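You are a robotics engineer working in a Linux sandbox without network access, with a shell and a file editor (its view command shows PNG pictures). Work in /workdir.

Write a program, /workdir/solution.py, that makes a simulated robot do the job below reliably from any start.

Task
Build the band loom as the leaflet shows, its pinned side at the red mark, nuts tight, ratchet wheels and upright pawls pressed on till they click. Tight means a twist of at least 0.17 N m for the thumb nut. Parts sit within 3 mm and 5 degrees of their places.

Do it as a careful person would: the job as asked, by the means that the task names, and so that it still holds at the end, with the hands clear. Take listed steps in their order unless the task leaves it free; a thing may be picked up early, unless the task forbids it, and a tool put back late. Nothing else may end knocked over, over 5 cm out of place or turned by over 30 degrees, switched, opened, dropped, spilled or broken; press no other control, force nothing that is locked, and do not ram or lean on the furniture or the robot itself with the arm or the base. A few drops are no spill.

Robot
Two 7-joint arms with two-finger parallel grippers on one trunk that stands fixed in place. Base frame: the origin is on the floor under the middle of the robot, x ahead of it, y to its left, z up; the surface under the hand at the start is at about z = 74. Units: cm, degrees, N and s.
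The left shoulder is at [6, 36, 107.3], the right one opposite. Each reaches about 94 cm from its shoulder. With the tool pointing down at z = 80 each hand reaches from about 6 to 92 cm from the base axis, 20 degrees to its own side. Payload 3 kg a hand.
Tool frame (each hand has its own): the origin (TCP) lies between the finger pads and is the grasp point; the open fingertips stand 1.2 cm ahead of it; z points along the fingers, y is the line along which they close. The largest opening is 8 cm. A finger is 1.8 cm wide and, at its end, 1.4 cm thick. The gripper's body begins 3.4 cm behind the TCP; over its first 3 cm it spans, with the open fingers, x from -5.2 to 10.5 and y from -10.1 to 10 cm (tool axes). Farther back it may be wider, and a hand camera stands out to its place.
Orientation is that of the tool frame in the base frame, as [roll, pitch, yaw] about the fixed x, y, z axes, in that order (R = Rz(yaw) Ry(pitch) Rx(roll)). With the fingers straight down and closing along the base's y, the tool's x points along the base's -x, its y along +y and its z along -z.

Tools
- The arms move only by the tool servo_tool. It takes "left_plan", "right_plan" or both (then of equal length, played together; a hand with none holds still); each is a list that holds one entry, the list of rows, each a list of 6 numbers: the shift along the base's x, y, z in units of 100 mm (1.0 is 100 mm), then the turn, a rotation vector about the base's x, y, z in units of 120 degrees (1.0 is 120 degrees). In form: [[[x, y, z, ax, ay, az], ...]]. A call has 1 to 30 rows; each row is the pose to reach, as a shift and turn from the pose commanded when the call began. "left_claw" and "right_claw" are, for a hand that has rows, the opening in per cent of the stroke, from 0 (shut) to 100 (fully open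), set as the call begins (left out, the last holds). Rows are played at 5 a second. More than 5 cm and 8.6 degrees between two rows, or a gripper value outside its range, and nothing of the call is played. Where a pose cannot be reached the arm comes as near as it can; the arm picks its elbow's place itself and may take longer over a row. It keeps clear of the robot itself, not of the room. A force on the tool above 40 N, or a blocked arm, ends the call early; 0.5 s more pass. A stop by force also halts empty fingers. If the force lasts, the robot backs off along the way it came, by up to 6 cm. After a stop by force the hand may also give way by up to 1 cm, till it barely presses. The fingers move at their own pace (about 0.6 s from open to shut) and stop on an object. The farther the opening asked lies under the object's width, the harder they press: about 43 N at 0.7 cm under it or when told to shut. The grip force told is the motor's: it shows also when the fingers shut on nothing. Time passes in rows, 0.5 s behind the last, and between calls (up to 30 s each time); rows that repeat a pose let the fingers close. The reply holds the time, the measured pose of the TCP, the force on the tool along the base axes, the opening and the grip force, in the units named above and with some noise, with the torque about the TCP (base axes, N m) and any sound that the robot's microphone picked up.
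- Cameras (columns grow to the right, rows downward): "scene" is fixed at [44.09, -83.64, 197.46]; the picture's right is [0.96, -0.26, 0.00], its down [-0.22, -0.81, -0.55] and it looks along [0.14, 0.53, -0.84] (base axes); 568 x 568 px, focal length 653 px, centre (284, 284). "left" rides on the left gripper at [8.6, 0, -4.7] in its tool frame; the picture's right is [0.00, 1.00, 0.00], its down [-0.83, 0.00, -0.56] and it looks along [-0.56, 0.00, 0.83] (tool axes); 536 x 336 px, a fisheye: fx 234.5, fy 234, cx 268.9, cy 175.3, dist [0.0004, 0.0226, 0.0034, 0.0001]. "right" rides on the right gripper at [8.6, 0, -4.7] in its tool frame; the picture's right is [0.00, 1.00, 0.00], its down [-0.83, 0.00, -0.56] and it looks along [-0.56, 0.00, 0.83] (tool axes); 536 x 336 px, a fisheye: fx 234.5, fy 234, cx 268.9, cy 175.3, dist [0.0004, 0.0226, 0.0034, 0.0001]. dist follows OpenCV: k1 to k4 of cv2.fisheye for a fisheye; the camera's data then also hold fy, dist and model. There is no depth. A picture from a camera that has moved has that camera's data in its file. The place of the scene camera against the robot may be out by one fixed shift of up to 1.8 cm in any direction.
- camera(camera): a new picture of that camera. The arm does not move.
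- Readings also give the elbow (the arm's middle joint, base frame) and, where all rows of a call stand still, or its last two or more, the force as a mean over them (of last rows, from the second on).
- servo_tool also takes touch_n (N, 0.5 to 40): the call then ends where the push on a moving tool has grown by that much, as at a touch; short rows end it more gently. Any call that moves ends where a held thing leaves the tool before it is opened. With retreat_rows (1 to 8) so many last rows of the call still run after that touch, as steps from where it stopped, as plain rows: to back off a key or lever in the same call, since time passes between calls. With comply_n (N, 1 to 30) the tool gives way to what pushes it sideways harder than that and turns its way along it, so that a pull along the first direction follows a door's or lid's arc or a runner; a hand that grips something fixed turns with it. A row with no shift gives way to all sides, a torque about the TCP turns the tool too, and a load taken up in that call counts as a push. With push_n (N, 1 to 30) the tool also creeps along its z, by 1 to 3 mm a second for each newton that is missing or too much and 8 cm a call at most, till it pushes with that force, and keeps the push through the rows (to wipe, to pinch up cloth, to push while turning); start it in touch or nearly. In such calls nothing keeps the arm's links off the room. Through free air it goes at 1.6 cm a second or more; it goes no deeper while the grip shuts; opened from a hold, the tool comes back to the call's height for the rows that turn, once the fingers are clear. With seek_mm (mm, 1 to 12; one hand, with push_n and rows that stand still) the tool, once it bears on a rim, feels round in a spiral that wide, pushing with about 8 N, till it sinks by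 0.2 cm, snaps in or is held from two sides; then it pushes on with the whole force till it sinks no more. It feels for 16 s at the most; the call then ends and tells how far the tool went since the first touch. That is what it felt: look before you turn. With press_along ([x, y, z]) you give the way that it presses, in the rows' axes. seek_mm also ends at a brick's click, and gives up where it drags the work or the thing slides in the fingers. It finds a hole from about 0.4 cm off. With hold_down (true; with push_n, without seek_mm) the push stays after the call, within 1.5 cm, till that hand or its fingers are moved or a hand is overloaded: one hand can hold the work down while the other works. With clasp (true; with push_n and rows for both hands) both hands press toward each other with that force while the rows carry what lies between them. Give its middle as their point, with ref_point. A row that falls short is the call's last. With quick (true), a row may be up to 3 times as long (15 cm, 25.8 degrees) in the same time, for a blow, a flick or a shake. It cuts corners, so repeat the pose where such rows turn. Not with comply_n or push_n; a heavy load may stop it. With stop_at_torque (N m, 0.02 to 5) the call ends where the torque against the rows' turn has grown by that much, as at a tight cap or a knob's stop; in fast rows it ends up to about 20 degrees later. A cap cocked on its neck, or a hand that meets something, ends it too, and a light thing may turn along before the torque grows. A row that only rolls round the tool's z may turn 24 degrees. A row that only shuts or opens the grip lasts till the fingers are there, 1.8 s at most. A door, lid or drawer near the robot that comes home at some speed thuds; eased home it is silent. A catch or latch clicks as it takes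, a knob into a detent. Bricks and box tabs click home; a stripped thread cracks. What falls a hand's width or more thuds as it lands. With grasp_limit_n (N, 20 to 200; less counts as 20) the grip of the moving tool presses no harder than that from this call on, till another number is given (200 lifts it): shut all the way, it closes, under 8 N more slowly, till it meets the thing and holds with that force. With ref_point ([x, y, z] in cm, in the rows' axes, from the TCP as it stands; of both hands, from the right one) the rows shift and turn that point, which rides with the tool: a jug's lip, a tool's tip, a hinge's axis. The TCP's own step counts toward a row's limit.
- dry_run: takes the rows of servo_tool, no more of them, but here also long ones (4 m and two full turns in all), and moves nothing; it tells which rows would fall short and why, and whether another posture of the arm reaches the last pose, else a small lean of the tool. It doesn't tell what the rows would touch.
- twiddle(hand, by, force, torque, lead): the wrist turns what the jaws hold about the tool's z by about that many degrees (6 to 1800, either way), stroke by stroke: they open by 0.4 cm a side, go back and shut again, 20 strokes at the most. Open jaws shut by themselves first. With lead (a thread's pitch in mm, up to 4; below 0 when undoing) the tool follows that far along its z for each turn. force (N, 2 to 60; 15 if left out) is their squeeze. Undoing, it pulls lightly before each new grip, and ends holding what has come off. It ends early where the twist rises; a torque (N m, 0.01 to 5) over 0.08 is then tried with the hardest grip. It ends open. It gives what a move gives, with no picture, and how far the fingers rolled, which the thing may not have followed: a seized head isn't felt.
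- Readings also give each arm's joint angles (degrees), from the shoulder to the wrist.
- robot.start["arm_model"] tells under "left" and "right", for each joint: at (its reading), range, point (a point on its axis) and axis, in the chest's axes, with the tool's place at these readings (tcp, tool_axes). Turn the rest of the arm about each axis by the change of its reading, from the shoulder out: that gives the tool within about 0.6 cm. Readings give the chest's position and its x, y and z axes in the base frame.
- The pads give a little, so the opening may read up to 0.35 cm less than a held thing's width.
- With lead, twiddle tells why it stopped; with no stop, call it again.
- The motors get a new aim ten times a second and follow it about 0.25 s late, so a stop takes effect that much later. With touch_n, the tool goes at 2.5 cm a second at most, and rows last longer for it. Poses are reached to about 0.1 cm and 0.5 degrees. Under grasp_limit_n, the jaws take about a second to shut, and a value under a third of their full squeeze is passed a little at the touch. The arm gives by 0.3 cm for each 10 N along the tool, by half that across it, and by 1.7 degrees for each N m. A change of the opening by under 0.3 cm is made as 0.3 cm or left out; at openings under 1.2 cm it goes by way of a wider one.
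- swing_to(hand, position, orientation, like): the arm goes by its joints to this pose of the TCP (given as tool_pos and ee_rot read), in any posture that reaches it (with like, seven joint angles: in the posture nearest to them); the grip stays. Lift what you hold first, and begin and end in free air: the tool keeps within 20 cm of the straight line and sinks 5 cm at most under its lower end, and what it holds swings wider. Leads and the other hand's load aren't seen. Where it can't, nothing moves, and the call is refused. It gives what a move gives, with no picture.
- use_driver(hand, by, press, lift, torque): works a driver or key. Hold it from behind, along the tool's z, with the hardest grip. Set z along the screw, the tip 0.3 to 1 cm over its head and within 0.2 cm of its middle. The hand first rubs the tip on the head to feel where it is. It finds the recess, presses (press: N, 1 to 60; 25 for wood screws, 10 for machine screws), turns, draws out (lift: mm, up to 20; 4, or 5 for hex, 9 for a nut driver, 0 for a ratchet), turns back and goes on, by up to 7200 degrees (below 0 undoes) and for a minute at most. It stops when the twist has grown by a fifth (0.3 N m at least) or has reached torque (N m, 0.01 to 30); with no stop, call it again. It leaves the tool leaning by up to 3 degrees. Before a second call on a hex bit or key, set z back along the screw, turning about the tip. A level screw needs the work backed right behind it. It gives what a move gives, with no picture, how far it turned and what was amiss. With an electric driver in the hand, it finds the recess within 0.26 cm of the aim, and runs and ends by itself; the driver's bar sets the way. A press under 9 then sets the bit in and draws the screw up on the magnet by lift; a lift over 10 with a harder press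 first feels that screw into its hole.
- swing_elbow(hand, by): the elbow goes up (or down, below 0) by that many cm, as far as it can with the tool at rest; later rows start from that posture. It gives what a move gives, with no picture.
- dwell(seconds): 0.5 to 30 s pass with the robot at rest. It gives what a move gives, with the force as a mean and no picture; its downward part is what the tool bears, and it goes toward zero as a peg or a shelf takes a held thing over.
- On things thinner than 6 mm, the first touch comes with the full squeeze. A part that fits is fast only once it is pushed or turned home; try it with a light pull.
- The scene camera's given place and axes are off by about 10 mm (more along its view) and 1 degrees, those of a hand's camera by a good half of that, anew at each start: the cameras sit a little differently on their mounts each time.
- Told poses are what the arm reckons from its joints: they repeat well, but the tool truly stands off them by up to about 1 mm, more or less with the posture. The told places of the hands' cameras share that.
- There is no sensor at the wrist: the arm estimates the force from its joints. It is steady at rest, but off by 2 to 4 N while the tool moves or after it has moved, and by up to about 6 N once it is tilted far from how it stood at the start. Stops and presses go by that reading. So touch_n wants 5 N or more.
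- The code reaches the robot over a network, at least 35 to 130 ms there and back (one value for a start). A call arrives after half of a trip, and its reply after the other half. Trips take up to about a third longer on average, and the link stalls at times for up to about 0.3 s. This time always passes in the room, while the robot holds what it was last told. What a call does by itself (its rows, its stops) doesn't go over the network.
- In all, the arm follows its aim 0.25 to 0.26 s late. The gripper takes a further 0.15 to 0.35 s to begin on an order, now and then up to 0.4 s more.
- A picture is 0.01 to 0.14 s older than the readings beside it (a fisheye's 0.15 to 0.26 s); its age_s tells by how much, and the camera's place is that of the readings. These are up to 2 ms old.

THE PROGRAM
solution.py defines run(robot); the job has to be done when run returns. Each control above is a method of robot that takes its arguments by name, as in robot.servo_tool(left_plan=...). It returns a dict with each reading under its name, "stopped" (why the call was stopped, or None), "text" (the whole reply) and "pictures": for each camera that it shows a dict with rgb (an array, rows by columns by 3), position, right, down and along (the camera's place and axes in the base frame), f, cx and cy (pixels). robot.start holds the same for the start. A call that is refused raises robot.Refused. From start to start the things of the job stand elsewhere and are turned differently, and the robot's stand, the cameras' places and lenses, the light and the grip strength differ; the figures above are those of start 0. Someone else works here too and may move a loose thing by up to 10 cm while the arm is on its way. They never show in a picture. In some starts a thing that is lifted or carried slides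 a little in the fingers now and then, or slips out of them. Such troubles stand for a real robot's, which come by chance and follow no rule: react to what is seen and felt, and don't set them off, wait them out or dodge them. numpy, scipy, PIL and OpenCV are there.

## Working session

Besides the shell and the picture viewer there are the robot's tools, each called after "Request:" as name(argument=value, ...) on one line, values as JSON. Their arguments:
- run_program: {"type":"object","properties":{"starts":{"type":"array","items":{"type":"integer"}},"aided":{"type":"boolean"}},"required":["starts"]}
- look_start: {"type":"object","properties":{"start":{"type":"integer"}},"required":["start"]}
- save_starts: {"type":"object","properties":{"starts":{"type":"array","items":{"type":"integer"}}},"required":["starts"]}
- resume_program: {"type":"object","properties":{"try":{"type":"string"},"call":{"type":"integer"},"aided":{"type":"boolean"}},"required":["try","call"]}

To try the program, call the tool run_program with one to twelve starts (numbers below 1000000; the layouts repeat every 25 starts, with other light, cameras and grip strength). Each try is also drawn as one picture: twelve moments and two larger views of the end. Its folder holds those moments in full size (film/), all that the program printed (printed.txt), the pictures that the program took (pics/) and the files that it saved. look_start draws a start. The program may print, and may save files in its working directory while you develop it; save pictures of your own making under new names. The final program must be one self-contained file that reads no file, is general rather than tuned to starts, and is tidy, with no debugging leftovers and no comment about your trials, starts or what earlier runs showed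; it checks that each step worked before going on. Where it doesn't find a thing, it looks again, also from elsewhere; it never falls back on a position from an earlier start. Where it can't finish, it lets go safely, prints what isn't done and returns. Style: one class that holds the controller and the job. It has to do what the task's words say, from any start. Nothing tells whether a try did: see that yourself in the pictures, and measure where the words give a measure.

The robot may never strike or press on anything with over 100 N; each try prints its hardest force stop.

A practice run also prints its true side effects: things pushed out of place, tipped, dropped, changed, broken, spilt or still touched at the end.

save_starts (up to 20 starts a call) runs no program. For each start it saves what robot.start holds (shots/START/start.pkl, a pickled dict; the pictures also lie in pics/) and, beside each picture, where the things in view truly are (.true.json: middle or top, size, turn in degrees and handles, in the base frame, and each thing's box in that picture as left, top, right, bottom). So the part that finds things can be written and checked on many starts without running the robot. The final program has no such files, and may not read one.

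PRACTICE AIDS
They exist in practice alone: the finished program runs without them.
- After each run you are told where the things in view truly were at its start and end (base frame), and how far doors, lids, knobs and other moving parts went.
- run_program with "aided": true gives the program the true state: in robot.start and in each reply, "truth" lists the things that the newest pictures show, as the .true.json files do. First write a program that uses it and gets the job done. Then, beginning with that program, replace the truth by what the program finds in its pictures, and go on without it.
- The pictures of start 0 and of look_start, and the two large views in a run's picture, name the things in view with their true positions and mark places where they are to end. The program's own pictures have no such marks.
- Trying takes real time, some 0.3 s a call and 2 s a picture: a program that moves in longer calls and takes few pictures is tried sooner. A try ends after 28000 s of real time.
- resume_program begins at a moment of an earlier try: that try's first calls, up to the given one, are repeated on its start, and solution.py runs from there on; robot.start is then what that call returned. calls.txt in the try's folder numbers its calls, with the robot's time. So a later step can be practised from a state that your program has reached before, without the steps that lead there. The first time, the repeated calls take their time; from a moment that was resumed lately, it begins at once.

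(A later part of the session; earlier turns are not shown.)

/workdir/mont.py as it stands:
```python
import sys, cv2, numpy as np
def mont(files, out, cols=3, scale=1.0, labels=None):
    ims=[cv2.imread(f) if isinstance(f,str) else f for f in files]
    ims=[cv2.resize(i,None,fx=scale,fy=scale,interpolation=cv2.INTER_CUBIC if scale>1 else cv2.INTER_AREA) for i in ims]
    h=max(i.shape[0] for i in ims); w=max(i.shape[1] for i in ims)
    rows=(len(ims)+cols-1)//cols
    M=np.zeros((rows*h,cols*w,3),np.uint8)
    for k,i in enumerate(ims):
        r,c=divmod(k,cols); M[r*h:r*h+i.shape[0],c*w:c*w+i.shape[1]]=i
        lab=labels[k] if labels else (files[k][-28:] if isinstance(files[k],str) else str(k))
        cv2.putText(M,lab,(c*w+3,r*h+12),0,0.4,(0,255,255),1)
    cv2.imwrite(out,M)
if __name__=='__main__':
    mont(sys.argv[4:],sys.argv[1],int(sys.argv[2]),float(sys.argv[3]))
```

```bash
cd /workdir; cat > tab.py <<'E'
import json,pickle,numpy as np
for s in range(25):
    T={}
    for c in ('scene','left','right'):
        for t in json.load(open(f'shots/{s}/pics/000_{c}.true.json'))['things']:
            T[(t['name'],tuple(t['centre']))]=t
    st=pickle.load(open(f'shots/{s}/start.pkl','rb'))
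    print('---',s,st['left_tool_pos'],st['right_tool_pos'],st['pictures']['scene']['position'], st['chest position'], st['pictures']['left']['f'], st['pictures']['right']['f'])
    print('  '+' | '.join(f"{k[0][:7]} {t['centre'][0]:.0f},{t['centre'][1]:.0f},{t['centre'][2]:.1f} y{t['yaw']:.0f}" for k,t in sorted(T.items())))
E
python3 tab.py; python3 mont.py v/m2.png 3 1 shots/{7,8,9,10,11,12}/pics/000_scene.png
```

```text
--- 0 [62.7, 20.84, 104.73] [55.61, -32.71, 108.12] [ 44.09 -83.64 197.46] [0.01, -0.01, 107.32] 234.5 234.5
  cloth b 70,-38,76.9 y-98 | end boa 78,34,76.9 y-91 | end boa 78,39,76.9 y-91 | guide r 69,-49,76.9 y-98 | guide r 70,-44,76.9 y-98 | loom ba 72,-10,80.5 y-90 | pawl 56,26,74.6 y6 | pawl 67,33,74.6 y-54 | pinned  72,11,79.3 y-1 | plain s 72,18,79.3 y179 | ratchet 87,-22,75.1 y-8 | ratchet 88,-45,75.1 y-48 | rigid h 78,29,82.2 y-91 | top rai 55,-3,74.6 y-89 | top rai 61,-9,74.6 y-86 | warp be 71,-32,76.9 y-98
--- 1 [63.06, 26.32, 108.78] [49.15, -16.85, 106.04] [ 17.77 -66.44 147.59] [0.0, -0.0, 107.31] 234.5 234.5
  cloth b 67,-30,76.9 y-90 | end boa 73,42,76.9 y-106 | end boa 74,47,76.9 y-106 | guide r 67,-41,76.9 y-90 | guide r 67,-36,76.9 y-90 | loom ba 76,-0,80.5 y-88 | pawl 57,50,74.6 y-157 | pawl 60,40,74.6 y-131 | pinned  73,20,79.3 y0 | plain s 73,27,79.3 y180 | ratchet 92,-15,75.1 y-157 | ratchet 93,-36,75.1 y39 | rigid h 72,38,82.2 y-106 | top rai 58,-2,74.6 y87 | top rai 65,-3,74.6 y89 | warp be 67,-24,76.9 y-90
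--- 2 [57.06, 13.98, 99.29] [49.45, -36.34, 101.3] [ 26.49  68.13 142.97] [-0.01, 0.02, 107.3] 234.5 234.5
  cloth b 72,-41,76.9 y-97 | end boa 74,34,76.9 y-107 | end boa 76,38,76.9 y-107 | guide r 72,-52,76.9 y-97 | guide r 72,-47,76.9 y-97 | loom ba 73,-9,80.5 y-84 | pawl 58,26,74.6 y-98 | pawl 63,32,74.6 y61 | pinned  68,13,79.3 y-4 | plain s 68,19,79.3 y176 | ratchet 88,-35,75.1 y158 | ratchet 89,-50,75.1 y-13 | rigid h 73,29,82.2 y-107 | top rai 55,-8,74.6 y-88 | top rai 60,-10,74.6 y-87 | warp be 73,-35,76.9 y-97
--- 3 [56.21, 13.04, 105.78] [48.34, -29.31, 99.46] [ 50.68 -15.4  189.06] [0.01, -0.0, 107.29] 234.5 234.5
  cloth b 76,-47,76.9 y-85 | end boa 82,29,76.9 y-107 | end boa 84,34,76.9 y-107 | guide r 77,-53,76.9 y-85 | guide r 78,-58,76.9 y-85 | loom ba 76,-16,80.5 y-90 | pawl 61,38,74.6 y92 | pawl 63,16,74.6 y-119 | pinned  82,7,79.3 y5 | plain s 81,13,79.3 y-175 | ratchet 90,-53,75.1 y105 | ratchet 92,-34,75.1 y65 | rigid h 81,24,82.2 y-107 | top rai 60,-17,74.6 y-93 | top rai 66,-15,74.6 y-90 | warp be 76,-41,76.9 y-85
--- 4 [40.5, 6.81, 108.47] [56.36, -27.94, 108.18] [ 46.73  70.61 142.59] [0.01, 0.03, 107.3] 234.5 234.5
  cloth b 68,-38,76.9 y-90 | end boa 67,39,76.9 y-84 | end boa 68,34,76.9 y-84 | guide r 69,-50,76.9 y-90 | guide r 69,-44,76.9 y-90 | loom ba 72,-10,80.5 y-90 | pawl 57,25,74.6 y-88 | pawl 59,36,74.6 y178 | pinned  69,11,79.3 y-5 | plain s 70,18,79.3 y175 | ratchet 84,-37,75.1 y101 | ratchet 87,-24,75.1 y-65 | rigid h 68,29,82.2 y-84 | top rai 56,-10,74.6 y-88 | top rai 62,-10,74.6 y-90 | warp be 68,-32,76.9 y-90
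--- 5 [62.6, 16.59, 101.77] [58.65, -31.18, 103.7] [ -7.17  70.11 227.55] [-0.0, 0.03, 107.31] 234.5 234.5
  cloth b 69,-35,76.9 y-88 | end boa 82,38,76.9 y-76 | end boa 83,34,76.9 y-76 | guide r 70,-41,76.9 y-88 | guide r 70,-46,76.9 y-88 | loom ba 75,-5,80.5 y-89 | pawl 66,33,74.6 y111 | pawl 72,36,74.6 y174 | pinned  72,15,79.3 y1 | plain s 72,22,79.3 y-179 | ratchet 80,-31,75.1 y15 | ratchet 87,-32,75.1 y-90 | rigid h 84,29,82.2 y-76 | top rai 56,-5,74.6 y-92 | top rai 62,-5,74.6 y-83 | warp be 69,-29,76.9 y-88
--- 6 [53.08, 13.82, 108.77] [49.35, -39.39, 102.78] [ 23.52 -83.02 139.41] [-0.01, -0.01, 107.33] 234.5 234.5
  cloth b 69,-46,76.9 y-97 | end boa 76,30,76.9 y-118 | end boa 79,34,76.9 y-118 | guide r 68,-57,76.9 y-97 | guide r 69,-52,76.9 y-97 | loom ba 76,-15,80.5 y-91 | pawl 56,22,74.6 y-154 | pawl 57,28,74.6 y67 | pinned  71,6,79.3 y-1 | plain s 71,13,79.3 y179 | ratchet 81,-48,75.1 y24 | ratchet 84,-38,75.1 y-174 | rigid h 74,25,82.2 y-118 | top rai 57,-15,74.6 y-90 | top rai 63,-18,74.6 y-91 | warp be 70,-40,76.9 y-97
--- 7 [56.94, 20.53, 101.18] [61.03, -27.58, 102.4] [ 38.21 -78.34 149.19] [-0.01, 0.0, 107.29] 234.5 234.5
  cloth b 67,-39,76.9 y-89 | end boa 73,33,76.9 y-92 | end boa 73,38,76.9 y-92 | guide r 68,-45,76.9 y-89 | guide r 68,-50,76.9 y-89 | loom ba 78,-11,80.5 y-86 | pawl 60,33,74.6 y14 | pawl 61,44,74.6 y132 | pinned  78,12,79.3 y7 | plain s 77,19,79.3 y-173 | ratchet 80,-36,75.1 y47 | ratchet 91,-47,75.1 y139 | rigid h 73,28,82.2 y-92 | top rai 58,1,74.6 y90 | top rai 64,-11,74.6 y-96 | warp be 67,-33,76.9 y-89
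--- 8 [60.92, 19.7, 102.64] [60.26, -25.87, 103.58] [ 51.71 -67.97 168.25] [-0.0, 0.0, 107.3] 234.5 234.5
  cloth b 70,-35,76.9 y-84 | end boa 76,38,76.9 y-113 | end boa 78,43,76.9 y-113 | guide r 72,-41,76.9 y-84 | guide r 72,-46,76.9 y-84 | loom ba 76,-6,80.5 y-86 | pawl 61,31,74.6 y145 | pawl 62,40,74.6 y-92 | pinned  71,17,79.3 y2 | plain s 71,23,79.3 y-178 | ratchet 92,-36,75.1 y-24 | ratchet 92,-28,75.1 y146 | rigid h 74,34,82.2 y-113 | top rai 55,-1,74.6 y-90 | top rai 65,-8,74.6 y-89 | warp be 70,-29,76.9 y-84
--- 9 [51.31, 27.32, 107.87] [65.52, -20.63, 99.04] [ 45.56  22.88 185.07] [0.01, 0.0, 107.31] 234.5 234.5
  cloth b 73,-24,76.9 y-90 | end boa 80,50,76.9 y-102 | end boa 80,55,76.9 y-102 | guide r 74,-34,76.9 y-90 | guide r 74,-30,76.9 y-90 | loom ba 77,3,80.5 y-91 | pawl 64,43,74.6 y73 | pawl 65,50,74.6 y-171 | pinned  78,25,79.3 y-2 | plain s 79,32,79.3 y178 | ratchet 88,-37,75.1 y18 | ratchet 89,-20,75.1 y-149 | rigid h 78,45,82.2 y-102 | top rai 61,9,74.6 y-85 | top rai 66,5,74.6 y-89 | warp be 73,-18,76.9 y-90
--- 10 [62.58, 18.01, 99.72] [47.05, -26.28, 103.39] [ 10.01  52.8  190.39] [-0.0, -0.0, 107.28] 234.5 234.5
  cloth b 73,-41,76.9 y-98 | end boa 75,39,76.9 y-88 | end boa 75,34,76.9 y-88 | guide r 72,-52,76.9 y-98 | guide r 73,-47,76.9 y-98 | loom ba 80,-10,80.5 y-83 | pawl 63,27,74.6 y56 | pawl 64,37,74.6 y-15 | pinned  78,12,79.3 y-1 | plain s 78,19,79.3 y179 | ratchet 87,-35,75.1 y124 | ratchet 90,-51,75.1 y-28 | rigid h 75,29,82.2 y-88 | top rai 62,-5,74.6 y-87 | top rai 68,-11,74.6 y-88 | warp be 74,-35,76.9 y-98
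--- 11 [62.81, 16.3, 108.93] [48.38, -21.79, 103.78] [ 15.    96.28 165.67] [0.0, -0.01, 107.29] 234.5 234.5
  cloth b 69,-33,76.9 y-89 | end boa 79,37,76.9 y-114 | end boa 81,41,76.9 y-114 | guide r 70,-44,76.9 y-89 | guide r 70,-39,76.9 y-89 | loom ba 73,-6,80.5 y93 | pawl 63,36,74.6 y-54 | pawl 63,48,74.6 y10 | pinned  73,18,79.3 y1 | plain s 73,24,79.3 y-179 | ratchet 90,-20,75.1 y-73 | ratchet 92,-38,75.1 y-48 | rigid h 77,32,82.2 y-114 | top rai 56,-8,74.6 y-88 | top rai 60,-3,74.6 y-87 | warp be 69,-27,76.9 y-89
--- 12 [65.54, 10.66, 106.64] [47.01, -39.48, 102.8] [ 33.27   7.9  214.56] [0.0, 0.01, 107.32] 234.5 234.5
  cloth b 68,-44,76.9 y-90 | end boa 73,31,76.9 y-76 | end boa 74,26,76.9 y-76 | guide r 69,-54,76.9 y-90 | guide r 69,-50,76.9 y-90 | loom ba 72,-16,80.5 y-87 | pawl 62,23,74.6 y72 | pawl 63,32,74.6 y-90 | pinned  70,7,79.3 y6 | plain s 69,13,79.3 y-174 | ratchet 81,-40,75.1 y111 | ratchet 91,-50,75.1 y-121 | rigid h 75,21,82.2 y-76 | top rai 56,-15,74.6 y-93 | top rai 61,-17,74.6 y-91 | warp be 68,-38,76.9 y-90
--- 13 [48.86, 16.68, 101.84] [54.93, -39.01, 109.12] [ 24.63  55.73 196.14] [-0.01, -0.01, 107.32] 234.5 234.5
  cloth b 69,-38,76.9 y-105 | end boa 79,34,76.9 y-88 | end boa 79,30,76.9 y-88 | guide r 66,-49,76.9 y-105 | guide r 68,-44,76.9 y-105 | loom ba 80,-9,80.5 y-95 | pawl 61,26,74.6 y-152 | pawl 69,38,74.6 y-179 | pinned  70,12,79.3 y0 | plain s 70,18,79.3 y180 | ratchet 87,-34,75.1 y146 | ratchet 89,-45,75.1 y77 | rigid h 80,24,82.2 y-88 | top rai 57,-12,74.6 y-91 | top rai 67,-8,74.6 y94 | warp be 70,-32,76.9 y-105
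--- 14 [59.07, 23.35, 99.03] [49.98, -23.4, 104.73] [  7.55  96.2  153.75] [0.01, -0.0, 107.31] 234.5 234.5
  cloth b 70,-36,76.9 y-83 | end boa 84,36,76.9 y-91 | end boa 84,40,76.9 y-91 | guide r 71,-42,76.9 y-83 | guide r 72,-47,76.9 y-83 | loom ba 73,-6,80.5 y-94 | pawl 58,28,74.6 y-60 | pawl 58,34,74.6 y46 | pinned  78,17,79.3 y-5 | plain s 78,23,79.3 y175 | ratchet 88,-36,75.1 y-173 | ratchet 89,-26,75.1 y-164 | rigid h 84,31,82.2 y-91 | top rai 55,-4,74.6 y-88 | top rai 61,-5,74.6 y-91 | warp be 69,-30,76.9 y-83
--- 15 [63.54, 21.31, 104.94] [56.98, -40.16, 106.56] [ 43.76 102.1  222.98] [-0.01, -0.0, 107.31] 234.5 234.5
  cloth b 69,-43,76.9 y-94 | end boa 66,39,76.9 y-74 | end boa 67,34,76.9 y-74 | guide r 69,-54,76.9 y-94 | guide r 69,-49,76.9 y-94 | loom ba 74,-10,80.5 y-82 | pawl 56,39,74.6 y-154 | pawl 57,27,74.6 y151 | pinned  72,13,79.3 y5 | plain s 71,19,79.3 y-175 | ratchet 82,-37,75.1 y-85 | ratchet 95,-41,75.1 y-76 | rigid h 68,29,82.2 y-74 | top rai 55,-9,74.6 y-90 | top rai 61,-9,74.6 y-87 | warp be 69,-37,76.9 y-94
--- 16 [56.11, 16.97, 100.81] [46.56, -31.51, 106.22] [  5.87  92.49 155.09] [0.01, -0.0, 107.29] 234.5 234.5
  cloth b 72,-32,76.9 y-88 | end boa 75,42,76.9 y-79 | end boa 76,37,76.9 y-79 | guide r 72,-38,76.9 y-88 | guide r 72,-43,76.9 y-88 | loom ba 83,-5,80.5 y-91 | pawl 59,32,74.6 y14 | pawl 65,37,74.6 y110 | pinned  68,15,79.3 y0 | plain s 68,22,79.3 y-180 | ratchet 78,-52,75.1 y-150 | ratchet 86,-36,75.1 y-13 | rigid h 77,32,82.2 y-79 | top rai 56,-7,74.6 y-94 | top rai 62,-5,74.6 y-85 | warp be 71,-26,76.9 y-88
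--- 17 [50.78, 11.54, 109.01] [49.28, -27.78, 104.12] [ 56.29  70.91 142.69] [0.0, 0.0, 107.28] 234.5 234.5
  cloth b 72,-39,76.9 y-67 | end boa 69,38,76.9 y-60 | end boa 71,34,76.9 y-60 | guide r 74,-44,76.9 y-67 | guide r 76,-49,76.9 y-67 | loom ba 78,-10,80.5 y-93 | pawl 57,33,74.6 y13 | pawl 59,26,74.6 y-99 | pinned  74,12,79.3 y7 | plain s 73,19,79.3 y-173 | ratchet 87,-48,75.1 y62 | ratchet 88,-38,75.1 y-27 | rigid h 74,30,82.2 y-60 | top rai 55,-5,74.6 y-91 | top rai 65,-9,74.6 y-99 | warp be 69,-33,76.9 y-67
--- 18 [57.99, 33.34, 106.84] [63.58, -24.55, 108.51] [ 30.47  23.74 216.55] [0.0, 0.0, 107.29] 234.5 234.5
  cloth b 69,-24,76.9 y-93 | end boa 83,50,76.9 y-77 | end boa 84,45,76.9 y-77 | guide r 69,-35,76.9 y-93 | guide r 69,-30,76.9 y-93 | loom ba 82,6,80.5 y-86 | pawl 57,48,74.6 y-26 | pawl 74,44,74.6 y172 | pinned  70,27,79.3 y0 | plain s 70,34,79.3 y180 | ratchet 80,-16,75.1 y80 | ratchet 87,-21,75.1 y-92 | rigid h 86,41,82.2 y-77 | top rai 57,6,74.6 y-99 | top rai 68,3,74.6 y-82 | warp be 69,-18,76.9 y-93
--- 19 [67.55, 13.08, 98.74] [42.93, -28.28, 108.57] [ 29.06 -73.38 192.57] [-0.0, 0.0, 107.31] 234.5 234.5
  cloth b 68,-38,76.9 y-90 | end boa 77,38,76.9 y-78 | end boa 78,34,76.9 y-78 | guide r 69,-50,76.9 y-90 | guide r 69,-44,76.9 y-90 | loom ba 79,-10,80.5 y-61 | pawl 57,42,74.6 y37 | pawl 63,32,74.6 y-76 | pinned  70,12,79.3 y0 | plain s 70,18,79.3 y180 | ratchet 82,-47,75.1 y-55 | ratchet 92,-32,75.1 y-101 | rigid h 79,29,82.2 y-78 | top rai 54,-11,74.6 y93 | top rai 58,-10,74.6 y-92 | warp be 68,-32,76.9 y-90
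--- 20 [55.07, 25.09, 100.09] [65.97, -16.36, 102.62] [ 38.62  79.61 199.  ] [-0.02, -0.0, 107.29] 234.5 234.5
  cloth b 68,-24,76.9 y-94 | end boa 74,46,76.9 y-95 | end boa 74,51,76.9 y-95 | guide r 68,-35,76.9 y-94 | guide r 68,-30,76.9 y-94 | loom ba 72,4,80.5 y-87 | pawl 60,42,74.6 y-29 | pawl 61,56,74.6 y-106 | pinned  70,27,79.3 y0 | plain s 70,34,79.3 y180 | ratchet 86,-9,75.1 y179 | ratchet 93,-31,75.1 y-175 | rigid h 73,41,82.2 y-95 | top rai 55,5,74.6 y-93 | top rai 62,5,74.6 y-90 | warp be 68,-18,76.9 y-94
--- 21 [51.4, 14.56, 100.2] [58.65, -26.46, 102.13] [ -4.47  68.16 227.34] [-0.0, -0.0, 107.3] 234.5 234.5
  cloth b 71,-33,76.9 y-100 | end boa 76,42,76.9 y-65 | end boa 78,38,76.9 y-65 | guide r 69,-44,76.9 y-100 | guide r 70,-39,76.9 y-100 | loom ba 75,-4,80.5 y-89 | pawl 58,32,74.6 y-20 | pawl 64,33,74.6 y-93 | pinned  68,16,79.3 y1 | plain s 68,23,79.3 y-179 | ratchet 87,-24,75.1 y-106 | ratchet 87,-31,75.1 y180 | rigid h 80,34,82.2 y-65 | top rai 56,-6,74.6 y-87 | top rai 64,-4,74.6 y-91 | warp be 72,-27,76.9 y-100
--- 22 [48.26, 5.06, 101.0] [47.92, -40.32, 108.38] [ 53.85  64.08 152.  ] [0.01, 0.01, 107.3] 234.5 234.5
  cloth b 69,-43,76.9 y-92 | end boa 84,27,76.9 y-128 | end boa 87,31,76.9 y-128 | guide r 69,-54,76.9 y-92 | guide r 69,-49,76.9 y-92 | loom ba 79,-15,80.5 y-117 | pawl 68,32,74.6 y-82 | pawl 68,21,74.6 y-93 | pinned  72,7,79.3 y0 | plain s 72,13,79.3 y180 | ratchet 84,-51,75.1 y179 | ratchet 84,-43,75.1 y111 | rigid h 81,23,82.2 y-128 | top rai 57,-15,74.6 y-91 | top rai 62,-15,74.6 y-90 | warp be 69,-37,76.9 y-92
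--- 23 [51.07, 19.34, 99.83] [52.41, -20.86, 101.26] [ 49.17 -63.4  158.55] [0.01, -0.01, 107.31] 234.5 234.5
  cloth b 72,-23,76.9 y-86 | end boa 82,52,76.9 y-79 | end boa 83,47,76.9 y-79 | guide r 73,-29,76.9 y-86 | guide r 74,-34,76.9 y-86 | loom ba 80,6,80.5 y-89 | pawl 66,43,74.6 y-122 | pawl 68,52,74.6 y144 | pinned  71,28,79.3 y-3 | plain s 72,34,79.3 y177 | ratchet 85,-20,75.1 y-153 | ratchet 88,-33,75.1 y16 | rigid h 84,42,82.2 y-79 | top rai 60,2,74.6 y-91 | top rai 67,6,74.6 y-85 | warp be 72,-17,76.9 y-86
--- 24 [56.61, 10.41, 101.77] [45.32, -30.09, 104.97] [ 20.37 -79.58 195.97] [0.01, -0.01, 107.31] 234.5 234.5
  cloth b 71,-47,76.9 y-111 | end boa 78,27,76.9 y-95 | end boa 78,32,76.9 y-95 | guide r 68,-57,76.9 y-111 | guide r 70,-52,76.9 y-111 | loom ba 81,-16,80.5 y-100 | pawl 57,22,74.6 y-141 | pawl 69,39,74.6 y-93 | pinned  74,7,79.3 y3 | plain s 74,14,79.3 y-177 | ratchet 86,-42,75.1 y109 | ratchet 89,-54,75.1 y-107 | rigid h 78,22,82.2 y-95 | top rai 55,-20,74.6 y91 | top rai 61,-16,74.6 y-91 | warp be 74,-41,76.9 y-111
```

View /workdir/v/m2.png

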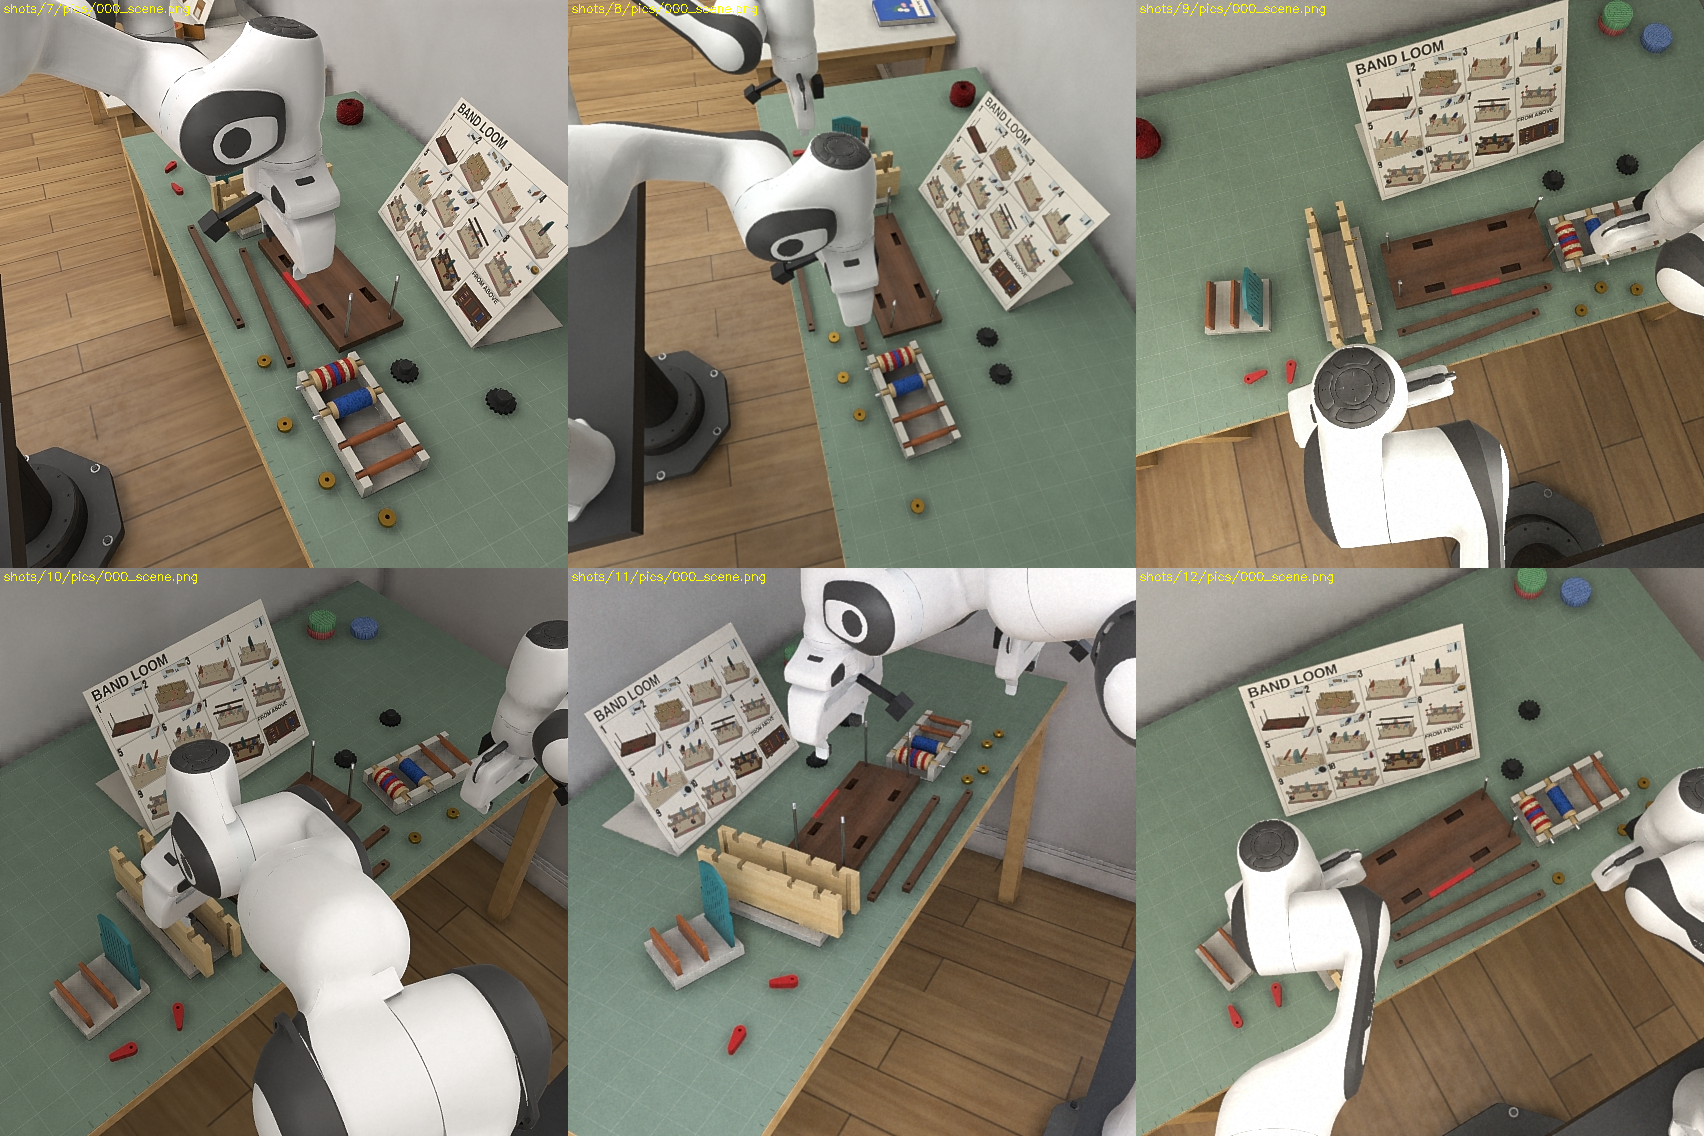

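```bash
cd /workdir; cat > geo.py <<'E'
import json, numpy as np, cv2
from scipy.spatial.transform import Rotation as Rot
def load(f):
    c=json.load(open(f[:-4]+'.json')); c={k:(np.array(v) if isinstance(v,list) else v) for k,v in c.items()}
    c['rgb']=cv2.imread(f)[:,:,::-1].copy(); return c
def ray(c,u,v):
    x=(np.asarray(u,float)-c['cx'])/c['f']; y=(np.asarray(v,float)-c['cy'])/c.get('fy',c['f'])
    if 'dist' in c:
        td=np.hypot(x,y); t=td.copy(); k=c['dist']
        for _ in range(8):
            t2=t*t; t=t-(t*(1+t2*(k[0]+t2*(k[1]+t2*(k[2]+t2*k[3]))))-td)/(1+t2*(3*k[0]+t2*(5*k[1]+t2*(7*k[2]+t2*9*k[3]))))
        s=np.sin(t)/np.maximum(td,1e-9); d=np.stack([x*s,y*s,np.cos(t)],-1)
    else:
        d=np.stack([x,y,np.ones_like(x)],-1); d/=np.linalg.norm(d,axis=-1,keepdims=True)
    return d@np.array([c['right'],c['down'],c['along']])
def proj(c,P):
    q=(np.asarray(P,float)-c['position'])@np.array([c['right'],c['down'],c['along']]).T
    if 'dist' in c:
        r=np.hypot(q[...,0],q[...,1]); t=np.arctan2(r,q[...,2]); k=c['dist']; t2=t*t
        s=t*(1+t2*(k[0]+t2*(k[1]+t2*(k[2]+t2*k[3]))))/np.maximum(r,1e-9)
    else: s=1/q[...,2]
    return np.stack([c['cx']+c['f']*q[...,0]*s,c['cy']+c.get('fy',c['f'])*q[...,1]*s],-1)
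def onz(c,u,v,z):
    d=ray(c,u,v); return c['position']+d*((z-c['position'][2])/d[...,2])[...,None]
def tri(obs):
    A=np.zeros((3,3)); b=np.zeros(3)
    for c,u,v in obs:
        d=ray(c,u,v); M=np.eye(3)-np.outer(d,d); A+=M; b+=M@c['position']
    return np.linalg.solve(A,b)
E
python3 -c "
from geo import *
c=load('shots/0/pics/000_scene.png')
for p in [(374,174),(468,306),(537,276)]: print(onz(c,*p,74))
c=load('shots/3/pics/000_scene.png')
for p in [(238,227),(406,203)]: print(onz(c,*p,74))
for z in (92,95,98,101,104):
  print(z,[onz(c,*p,z).round(1) for p in [(218,111),(418,84)]])
"
```

```text
[96.3514935  20.75655884 74.        ]
[103.1890215  -21.82718716  74.        ]
[121.66512295 -18.58310494  74.        ]
[95.91546413 -1.34130749 74.        ]
[104.79760972 -43.1310639   74.        ]
92 [array([116.4,   3.2,  92. ]), array([126. , -41.7,  92. ])]
95 [array([114.4,   2.6,  95. ]), array([123.7, -40.9,  95. ])]
98 [array([112.3,   2.1,  98. ]), array([121.4, -40.1,  98. ])]
101 [array([110.3,   1.5, 101. ]), array([119. , -39.3, 101. ])]
104 [array([108.3,   0.9, 104. ]), array([116.7, -38.5, 104. ])]
```

```bash
cd /workdir; cat > xlib.py <<'E'
import numpy as np, cv2, json, pickle, os
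from scipy.spatial.transform import Rotation as Rot
CAMP=np.array([8.6,0,-4.7]); _a=np.radians(34.2)
CAMR=np.array([[0,1,0],[-np.cos(_a),0,-np.sin(_a)],[-np.sin(_a),0,np.cos(_a)]]).T   # cols: right, down, along in tool
def down(yaw=0,lean=0):
    return Rot.from_euler('z',yaw,degrees=True).as_matrix()@Rot.from_euler('y',-lean,degrees=True).as_matrix()@np.diag([-1.,1,-1])
def campose(pos,at,yaw=None):
    pos=np.array(pos,float); al=np.array(at,float)-pos; al/=np.linalg.norm(al)
    r=np.cross([0,0,1.],al) if yaw is None else np.array([-np.sin(np.radians(yaw)),np.cos(np.radians(yaw)),0])
    r-=al*(r@al); r/=np.linalg.norm(r); d=np.cross(al,r)
    R=np.array([r,d,al]).T@CAMR.T
    return pos-R@CAMP,R
class X:
    def __init__(s,robot):
        s.r=robot; s.last=robot.start; s.cmd={}
        for h in('left','right'): s.cmd[h]=s.pose(h)
    def pose(s,h):
        return np.array(s.last[h+'_tool_pos'],float),Rot.from_euler('xyz',s.last[h+'_ee_rot'],degrees=True).as_matrix()
    def go(s,h,p,R=None,step=4.0,astep=7.0,claw=None,hold=0,**kw):
        p0,R0=s.pose(h); p=np.array(p,float); R=R0 if R is None else R
        rv=Rot.from_matrix(R@R0.T).as_rotvec(degrees=True)
        n=int(max(1,np.ceil(np.linalg.norm(p-p0)/step),np.ceil(np.linalg.norm(rv)/astep)))
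        n=min(n,30-hold)
        rows=[list(np.r_[(p-p0)/10,rv/120]*min(1,(i+1)/n)) for i in range(n+hold)]
        a={h+'_plan':[rows]}; a.update(kw)
        if claw is not None: a[h+'_claw']=claw
        s.last=s.r.servo_tool(**a)
        q,Q=s.pose(h)
        print('go',h,p.round(2),'err',(q-p).round(2),Rot.from_matrix(Q@R.T).as_rotvec(degrees=True).round(1),'F',s.last[h+'_force'],'w',s.last[h+'_width'],s.last['stopped'],list(s.last.get('pictures',{})))
        return s.last
    def pic(s,c):
        r=s.r.camera(camera=c); return r
E
cat > e1.py <<'E'
def run(robot):
    x=X(robot)
    print(os.getcwd(), os.listdir('.'))
    A=np.array([96.35,20.76,74]); B=np.array([103.2,-21.8,74]); u=(B-A)/np.linalg.norm(B-A)
    f=np.array([-u[1],u[0],0]); up=f*16/29.7+np.array([0,0,25/29.7]); n=np.cross(u,up)
    if n[2]<0: n=-n
    print(n)
    for h,cols in(('left',(5.5,16)),('right',(37.5,27))):
        p,R=x.pose(h)
        for c in cols:
            for r in (21,12.5,5):
                T=A+u*c+up*r
                for D in (15,17,19,21,23,25,28):
                    sh=np.array([6,36 if h=='left' else -36,107.3])
                    dirn=n*0.6+0.4*(sh-T)/np.linalg.norm(sh-T); dirn/=np.linalg.norm(dirn)
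                    pp,RR=campose(T+dirn*D,T-np.array([0,0,2]))
                    w=pp-RR[:,2]*20.7
                    if np.linalg.norm(w-sh)<77 and pp[2]>85: break
                print(h,c,r,D)
                x.go(h,pp,RR,hold=2)
                r_=x.pic(h)
        print(r_['text']); print(x.last['text'])
        x.go(h,p,R)
E
cat xlib.py e1.py > solution.py
```

```text
(no output)
```

Request:
run_program(starts=[0])

```text
start 0: the program ran to its end; ended at 27 s after 26 calls; force stops 0; side effects: none; picture: runs/003_start0/film.png
truly, at the start (base frame, cm): loom base middle [72.5, -10.0, 80.5], turned -90.0 degrees; pinned side panel middle [72.3, 11.2, 79.3], turned -1.0 degrees; plain side panel middle [72.4, 17.8, 79.3], turned 179.0 degrees; end board middle [77.9, 38.6, 76.9], turned -91.0 degrees; end board middle [77.8, 33.9, 76.9], turned -91.0 degrees; rigid heddle middle [77.7, 28.9, 82.2], turned -91.0 degrees; warp beam middle [70.6, -32.0, 76.9], turned -98.0 degrees; guide roller middle [69.6, -44.0, 76.9], turned -98.0 degrees; top rail middle [54.9, -3.0, 74.6], turned -89.0 degrees; cloth beam middle [69.8, -38.0, 76.9], turned -98.0 degrees; guide roller middle [68.9, -49.0, 76.9], turned -98.0 degrees; top rail middle [61.4, -9.1, 74.6], turned -86.0 degrees; ratchet wheel middle [86.9, -21.6, 75.1], turned -8.0 degrees; pawl middle [56.0, 25.8, 74.6], turned 6.0 degrees; ratchet wheel middle [88.0, -45.1, 75.1], turned -48.0 degrees; pawl middle [67.1, 33.0, 74.6], turned -54.0 degrees
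truly, at the end (base frame, cm): loom base middle [72.5, -10.0, 80.5], turned -90.0 degrees; pinned side panel middle [72.3, 11.2, 79.3], turned -1.0 degrees; plain side panel middle [72.4, 17.8, 79.3], turned 179.0 degrees; end board middle [77.9, 38.6, 76.9], turned -91.0 degrees; end board middle [77.8, 33.9, 76.9], turned -91.0 degrees; rigid heddle middle [77.7, 28.9, 82.2], turned -91.0 degrees; warp beam middle [70.6, -32.0, 76.9], turned -98.0 degrees; guide roller middle [69.6, -44.0, 76.9], turned -98.0 degrees; top rail middle [54.9, -3.0, 74.6], turned -89.0 degrees; cloth beam middle [69.8, -38.0, 76.9], turned -98.0 degrees; guide roller middle [68.9, -49.0, 76.9], turned -98.0 degrees; top rail middle [61.4, -9.1, 74.6], turned -86.0 degrees; ratchet wheel middle [86.9, -21.6, 75.1], turned -8.0 degrees; pawl middle [56.0, 25.8, 74.6], turned 6.0 degrees; ratchet wheel middle [88.0, -45.1, 75.1], turned -48.0 degrees; pawl middle [67.1, 33.0, 74.6], turned -54.0 degrees
[179.5, 25.7, 177.5]
left_force: [1.7, 0.8, 1.7]
left_mean force: [1.42, 0.65, 1.35]
left_wrist_torque: [-0.17, 0.08, -0.07]
left_width: 8.01
left_grasp_force: 0.0
left_joint angles: [22.3, 60.5, -1.5, 56.6, -11.7, 39.3, 26.9]
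left_elbow: [35.3, 24.21, 115.69]
right_tool_pos: [55.6, -32.72, 108.12]
right_ee_rot: [180.0, 0.1, 180.0]
right_force: [0.7, -0.7, 0.6]
right_mean force: [0.77, -0.75, 0.62]
right_wrist_torque: [0.08, -0.04, -0.03]
right_width: 8.01
right_grasp_force: 0.1
right_joint angles: [0.0, -9.1, 3.6, 127.4, 0.6, 61.5, 3.3]
right_elbow: [9.19, -35.5, 139.81]
left joints allow a turn about the tool's z of: [250.0, -100.0]
chest position: [-0.0, -0.01, 107.32]
chest axes: [[1.0, 0.0, 0.0], [0.0, 1.0, 0.0], [0.0, 0.0, 1.0]]
go left [ 62.7   20.84 104.73] err [-0.05  0.05 -0.08] [-0.3  0.3  0.1] F [1.7, -1.1, 0.7] w 8.01 None []
right 37.5 21 28
go right [ 97.72 -17.27 102.66] err [-5.35 -1.96  0.68] [-0.4  3.5 -1. ] F [0.7, -0.5, 0.6] w 8.01 None []
right 37.5 12.5 28
go right [ 93.52 -17.95  95.96] err [-0.14 -0.05 -0.02] [ 0.   0.3 -0.3] F [1.4, 0.3, 1.3] w 8.01 None []
right 37.5 5 28
go right [ 89.84 -18.55  90.07] err [0.08 0.01 0.05] [-0.  -0.3  0.2] F [1.5, -0.4, 0.7] w 8.01 None []
right 27 21 28
go right [ 96.19  -7.56 102.66] err [-3.69 -6.39 -7.34] [-0.4  1.7 -1.3] F [1.2, 0.0, 0.5] w 8.01 None []
right 27 12.5 28
go right [91.99 -8.25 95.97] err [ 0.29 -4.78 -0.56] [ 0.  -0.  -1.5] F [1.2, 0.1, 0.9] w 8.01 None []
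right 27 5 28
go right [88.3  -8.85 90.07] err [-0.06  0.01  0.02] [-0.1  0.   0. ] F [0.9, 0.4, 1.2] w 8.01 None []
taken
t: 23.9
left_tool_pos: [62.66, 20.88, 104.66]
left_ee_rot: [-179.7, -0.5, 180.0]
left_force: [-0.8, -1.1, 0.7]
left_mean force: [-0.52, -0.99, 0.66]
left_wrist_torque: [0.11, -0.21, 0.07]
left_width: 8.01
left_grasp_force: 0.0
left_joint angles: [11.7, 8.0, 3.3, 111.9, -0.1, 60.4, 15.1]
left_elbow: [18.21, 33.02, 137.39]
right_tool_pos: [88.24, -8.84, 90.09]
right_ee_rot: [-179.9, 26.2, -167.2]
right_force: [0.9, 0.4, 1.2]
right_mean force: [0.67, 0.47, 0.9]
right_wrist_torque: [0.06, 0.03, -0.02]
right_width: 8.01
right_grasp_force: 0.0
right_joint angles: [19.7, 61.6, -2.1, 55.6, -1.8, 36.8, 7.5]
right_elbow: [35.99, -25.61, 115.09]
right joints allow a turn about the tool's z of: [120.0, -230.0]
chest position: [0.01, -0.01, 107.32]
chest axes: [[1.0, 0.0, 0.0], [0.0, 1.0, 0.0], [0.0, 0.0, 1.0]]
go right [ 55.64 -32.73 108.09] err [ 0.09  0.02 -0.08] [ 0.2 -0.3  0. ] F [1.5, 0.1, 0.2] w 8.01 None []
```

```bash
cd /workdir; ls runs/003_start0 runs/003_start0/pics; head -20 runs/003_start0/printed.txt; cat runs/003_start0/calls.txt | head; python3 mont.py v/m.png 3 1 runs/003_start0/pics/0{0[1-9],1[0-9]}*.png
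```

```text
runs/003_start0:
calls.txt
film
film.png
pics
printed.txt
solution.py

runs/003_start0/pics:
000_left.json
000_left.png
000_right.json
000_right.png
000_scene.json
000_scene.png
002_left.json
002_left.png
004_left.json
004_left.png
007_left.json
007_left.png
009_left.json
009_left.png
011_left.json
011_left.png
013_left.json
013_left.png
017_right.json
017_right.png
020_right.json
020_right.png
022_right.json
022_right.png
024_right.json
024_right.png
026_right.json
026_right.png
029_right.json
029_right.png
/workdir/runs/003_start0 ['.link', 'solution.py', 'printed.txt', 'pics']
[-0.83105556 -0.13375777  0.53872054]
left 5.5 21 28
go left [ 92.48  16.97 102.79] err [-0.03 -0.03  0.02] [0.2 0.  0.1] F [-0.1, 0.4, 1.4] w 8.01 None []
left 5.5 12.5 28
go left [88.31 16.33 96.13] err [-0.01  0.05 -0.01] [-0.2  0.  -0. ] F [1.0, 0.3, 1.1] w 8.01 None []
left 5.5 5 25
go left [87.33 15.76 88.85] err [ 0.03 -0.01 -0.06] [ 0.3 -0.1 -0.2] F [-0.6, 2.1, 2.1] w 8.01 None []
left 16 21 28
go left [ 94.17   7.25 102.81] err [-2.95  3.68 -5.89] [-0.4  1.6  0.9] F [0.5, 1.2, 0.6] w 8.01 None []
left 16 12.5 28
go left [89.99  6.61 96.13] err [-0.21 -0.   -0.01] [-0.  -0.2 -0.3] F [1.2, 1.8, 1.0] w 8.01 None []
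left 16 5 28
go left [86.33  6.04 90.25] err [ 0.2  -0.08  0.02] [ 0.4 -0.1  0.2] F [1.7, 0.8, 1.7] w 8.01 None []
taken
t: 10.7
left_tool_pos: [86.53, 5.96, 90.27]
left_ee_rot: [179.5, 25.7, 177.5]
left_force: [1.7, 0.8, 1.7]
left_mean force: [1.42, 0.65, 1.35]
1 2.7 s servo_tool
2 2.8 s camera
3 4.3 s servo_tool
4 4.4 s camera
5 5.9 s servo_tool
6 6.0 s camera
7 7.3 s servo_tool
8 7.5 s camera
9 9.1 s servo_tool
10 9.2 s camera
```

View /workdir/v/m.png

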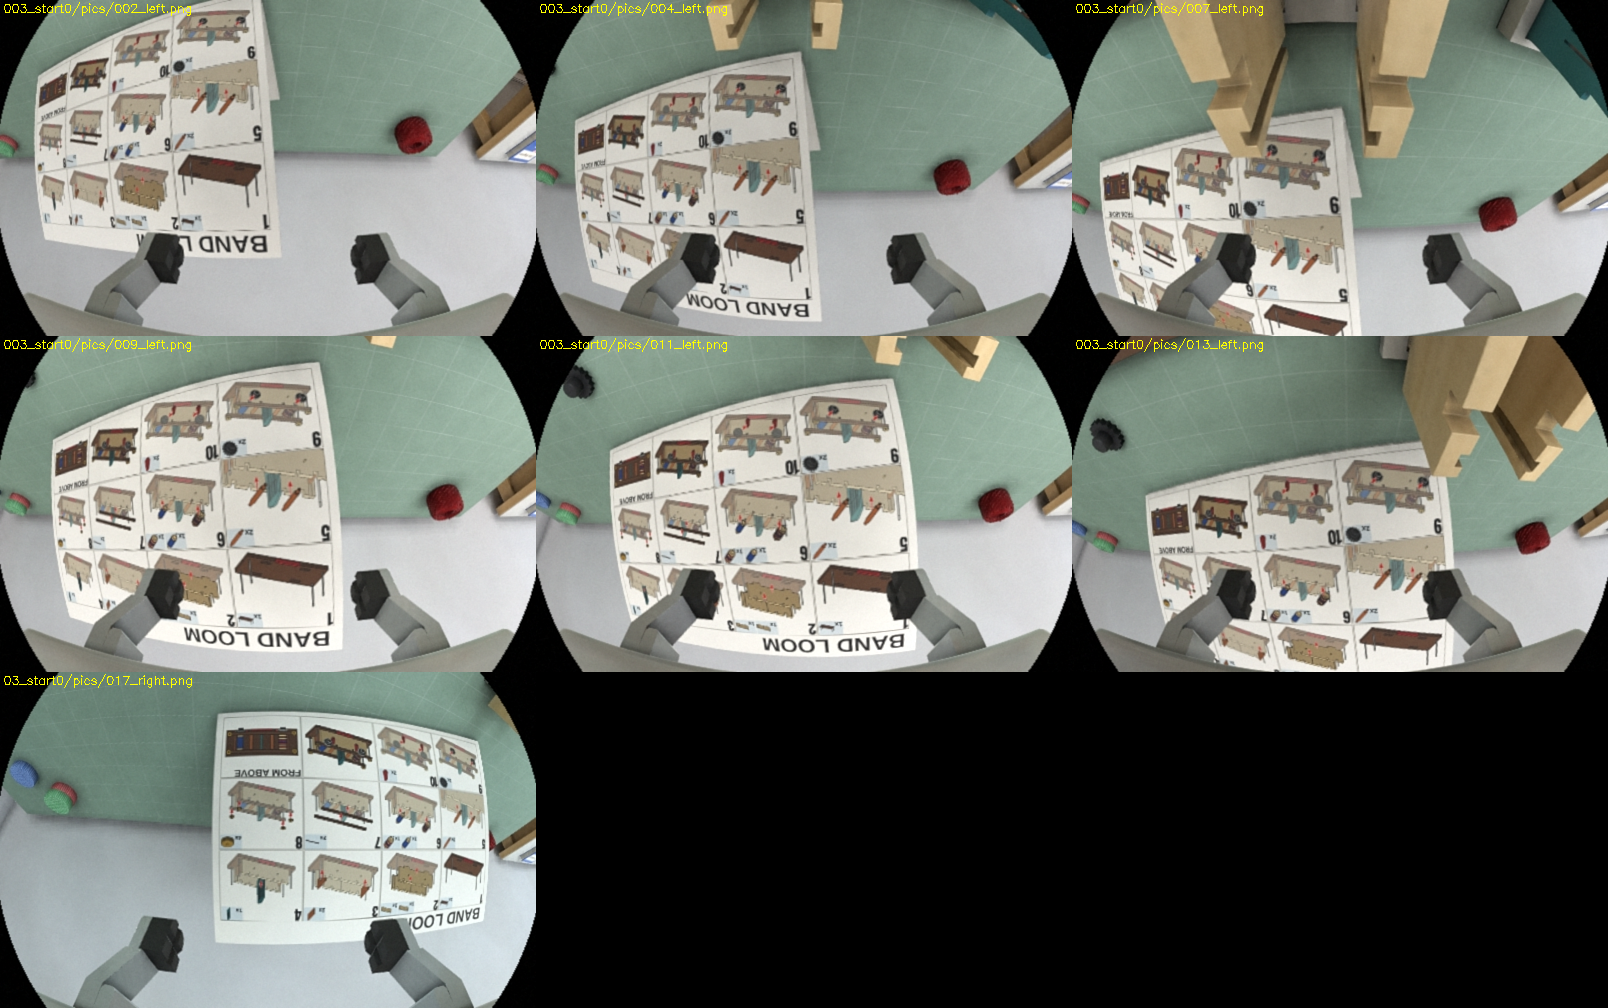

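```bash
cd /workdir; cat > rect.py <<'E'
from geo import *
import glob,sys
A=np.array([96.35,20.76,74]); B=np.array([103.2,-21.8,74]); u=(B-A)/np.linalg.norm(B-A)
f=np.array([-u[1],u[0],0]); up=f*16/29.7+np.array([0,0,25/29.7])
def rect(fn,S=35):
    c=load(fn)
    X,Y=np.meshgrid(np.arange(-2,45,1/S),np.arange(31,-2,-1/S))
    P=A+X[...,None]*u+Y[...,None]*up
    m=proj(c,P).astype(np.float32)
    return cv2.remap(c['rgb'][:,:,::-1],m[...,0],m[...,1],cv2.INTER_LANCZOS4)
if __name__=='__main__':
    cv2.imwrite('v/a.png',rect(sys.argv[1])); cv2.imwrite('v/b.png',rect(sys.argv[2]))
E
python3 rect.py runs/003_start0/pics/011_left.png runs/003_start0/pics/024_right.png
```

```text
(no output)
```

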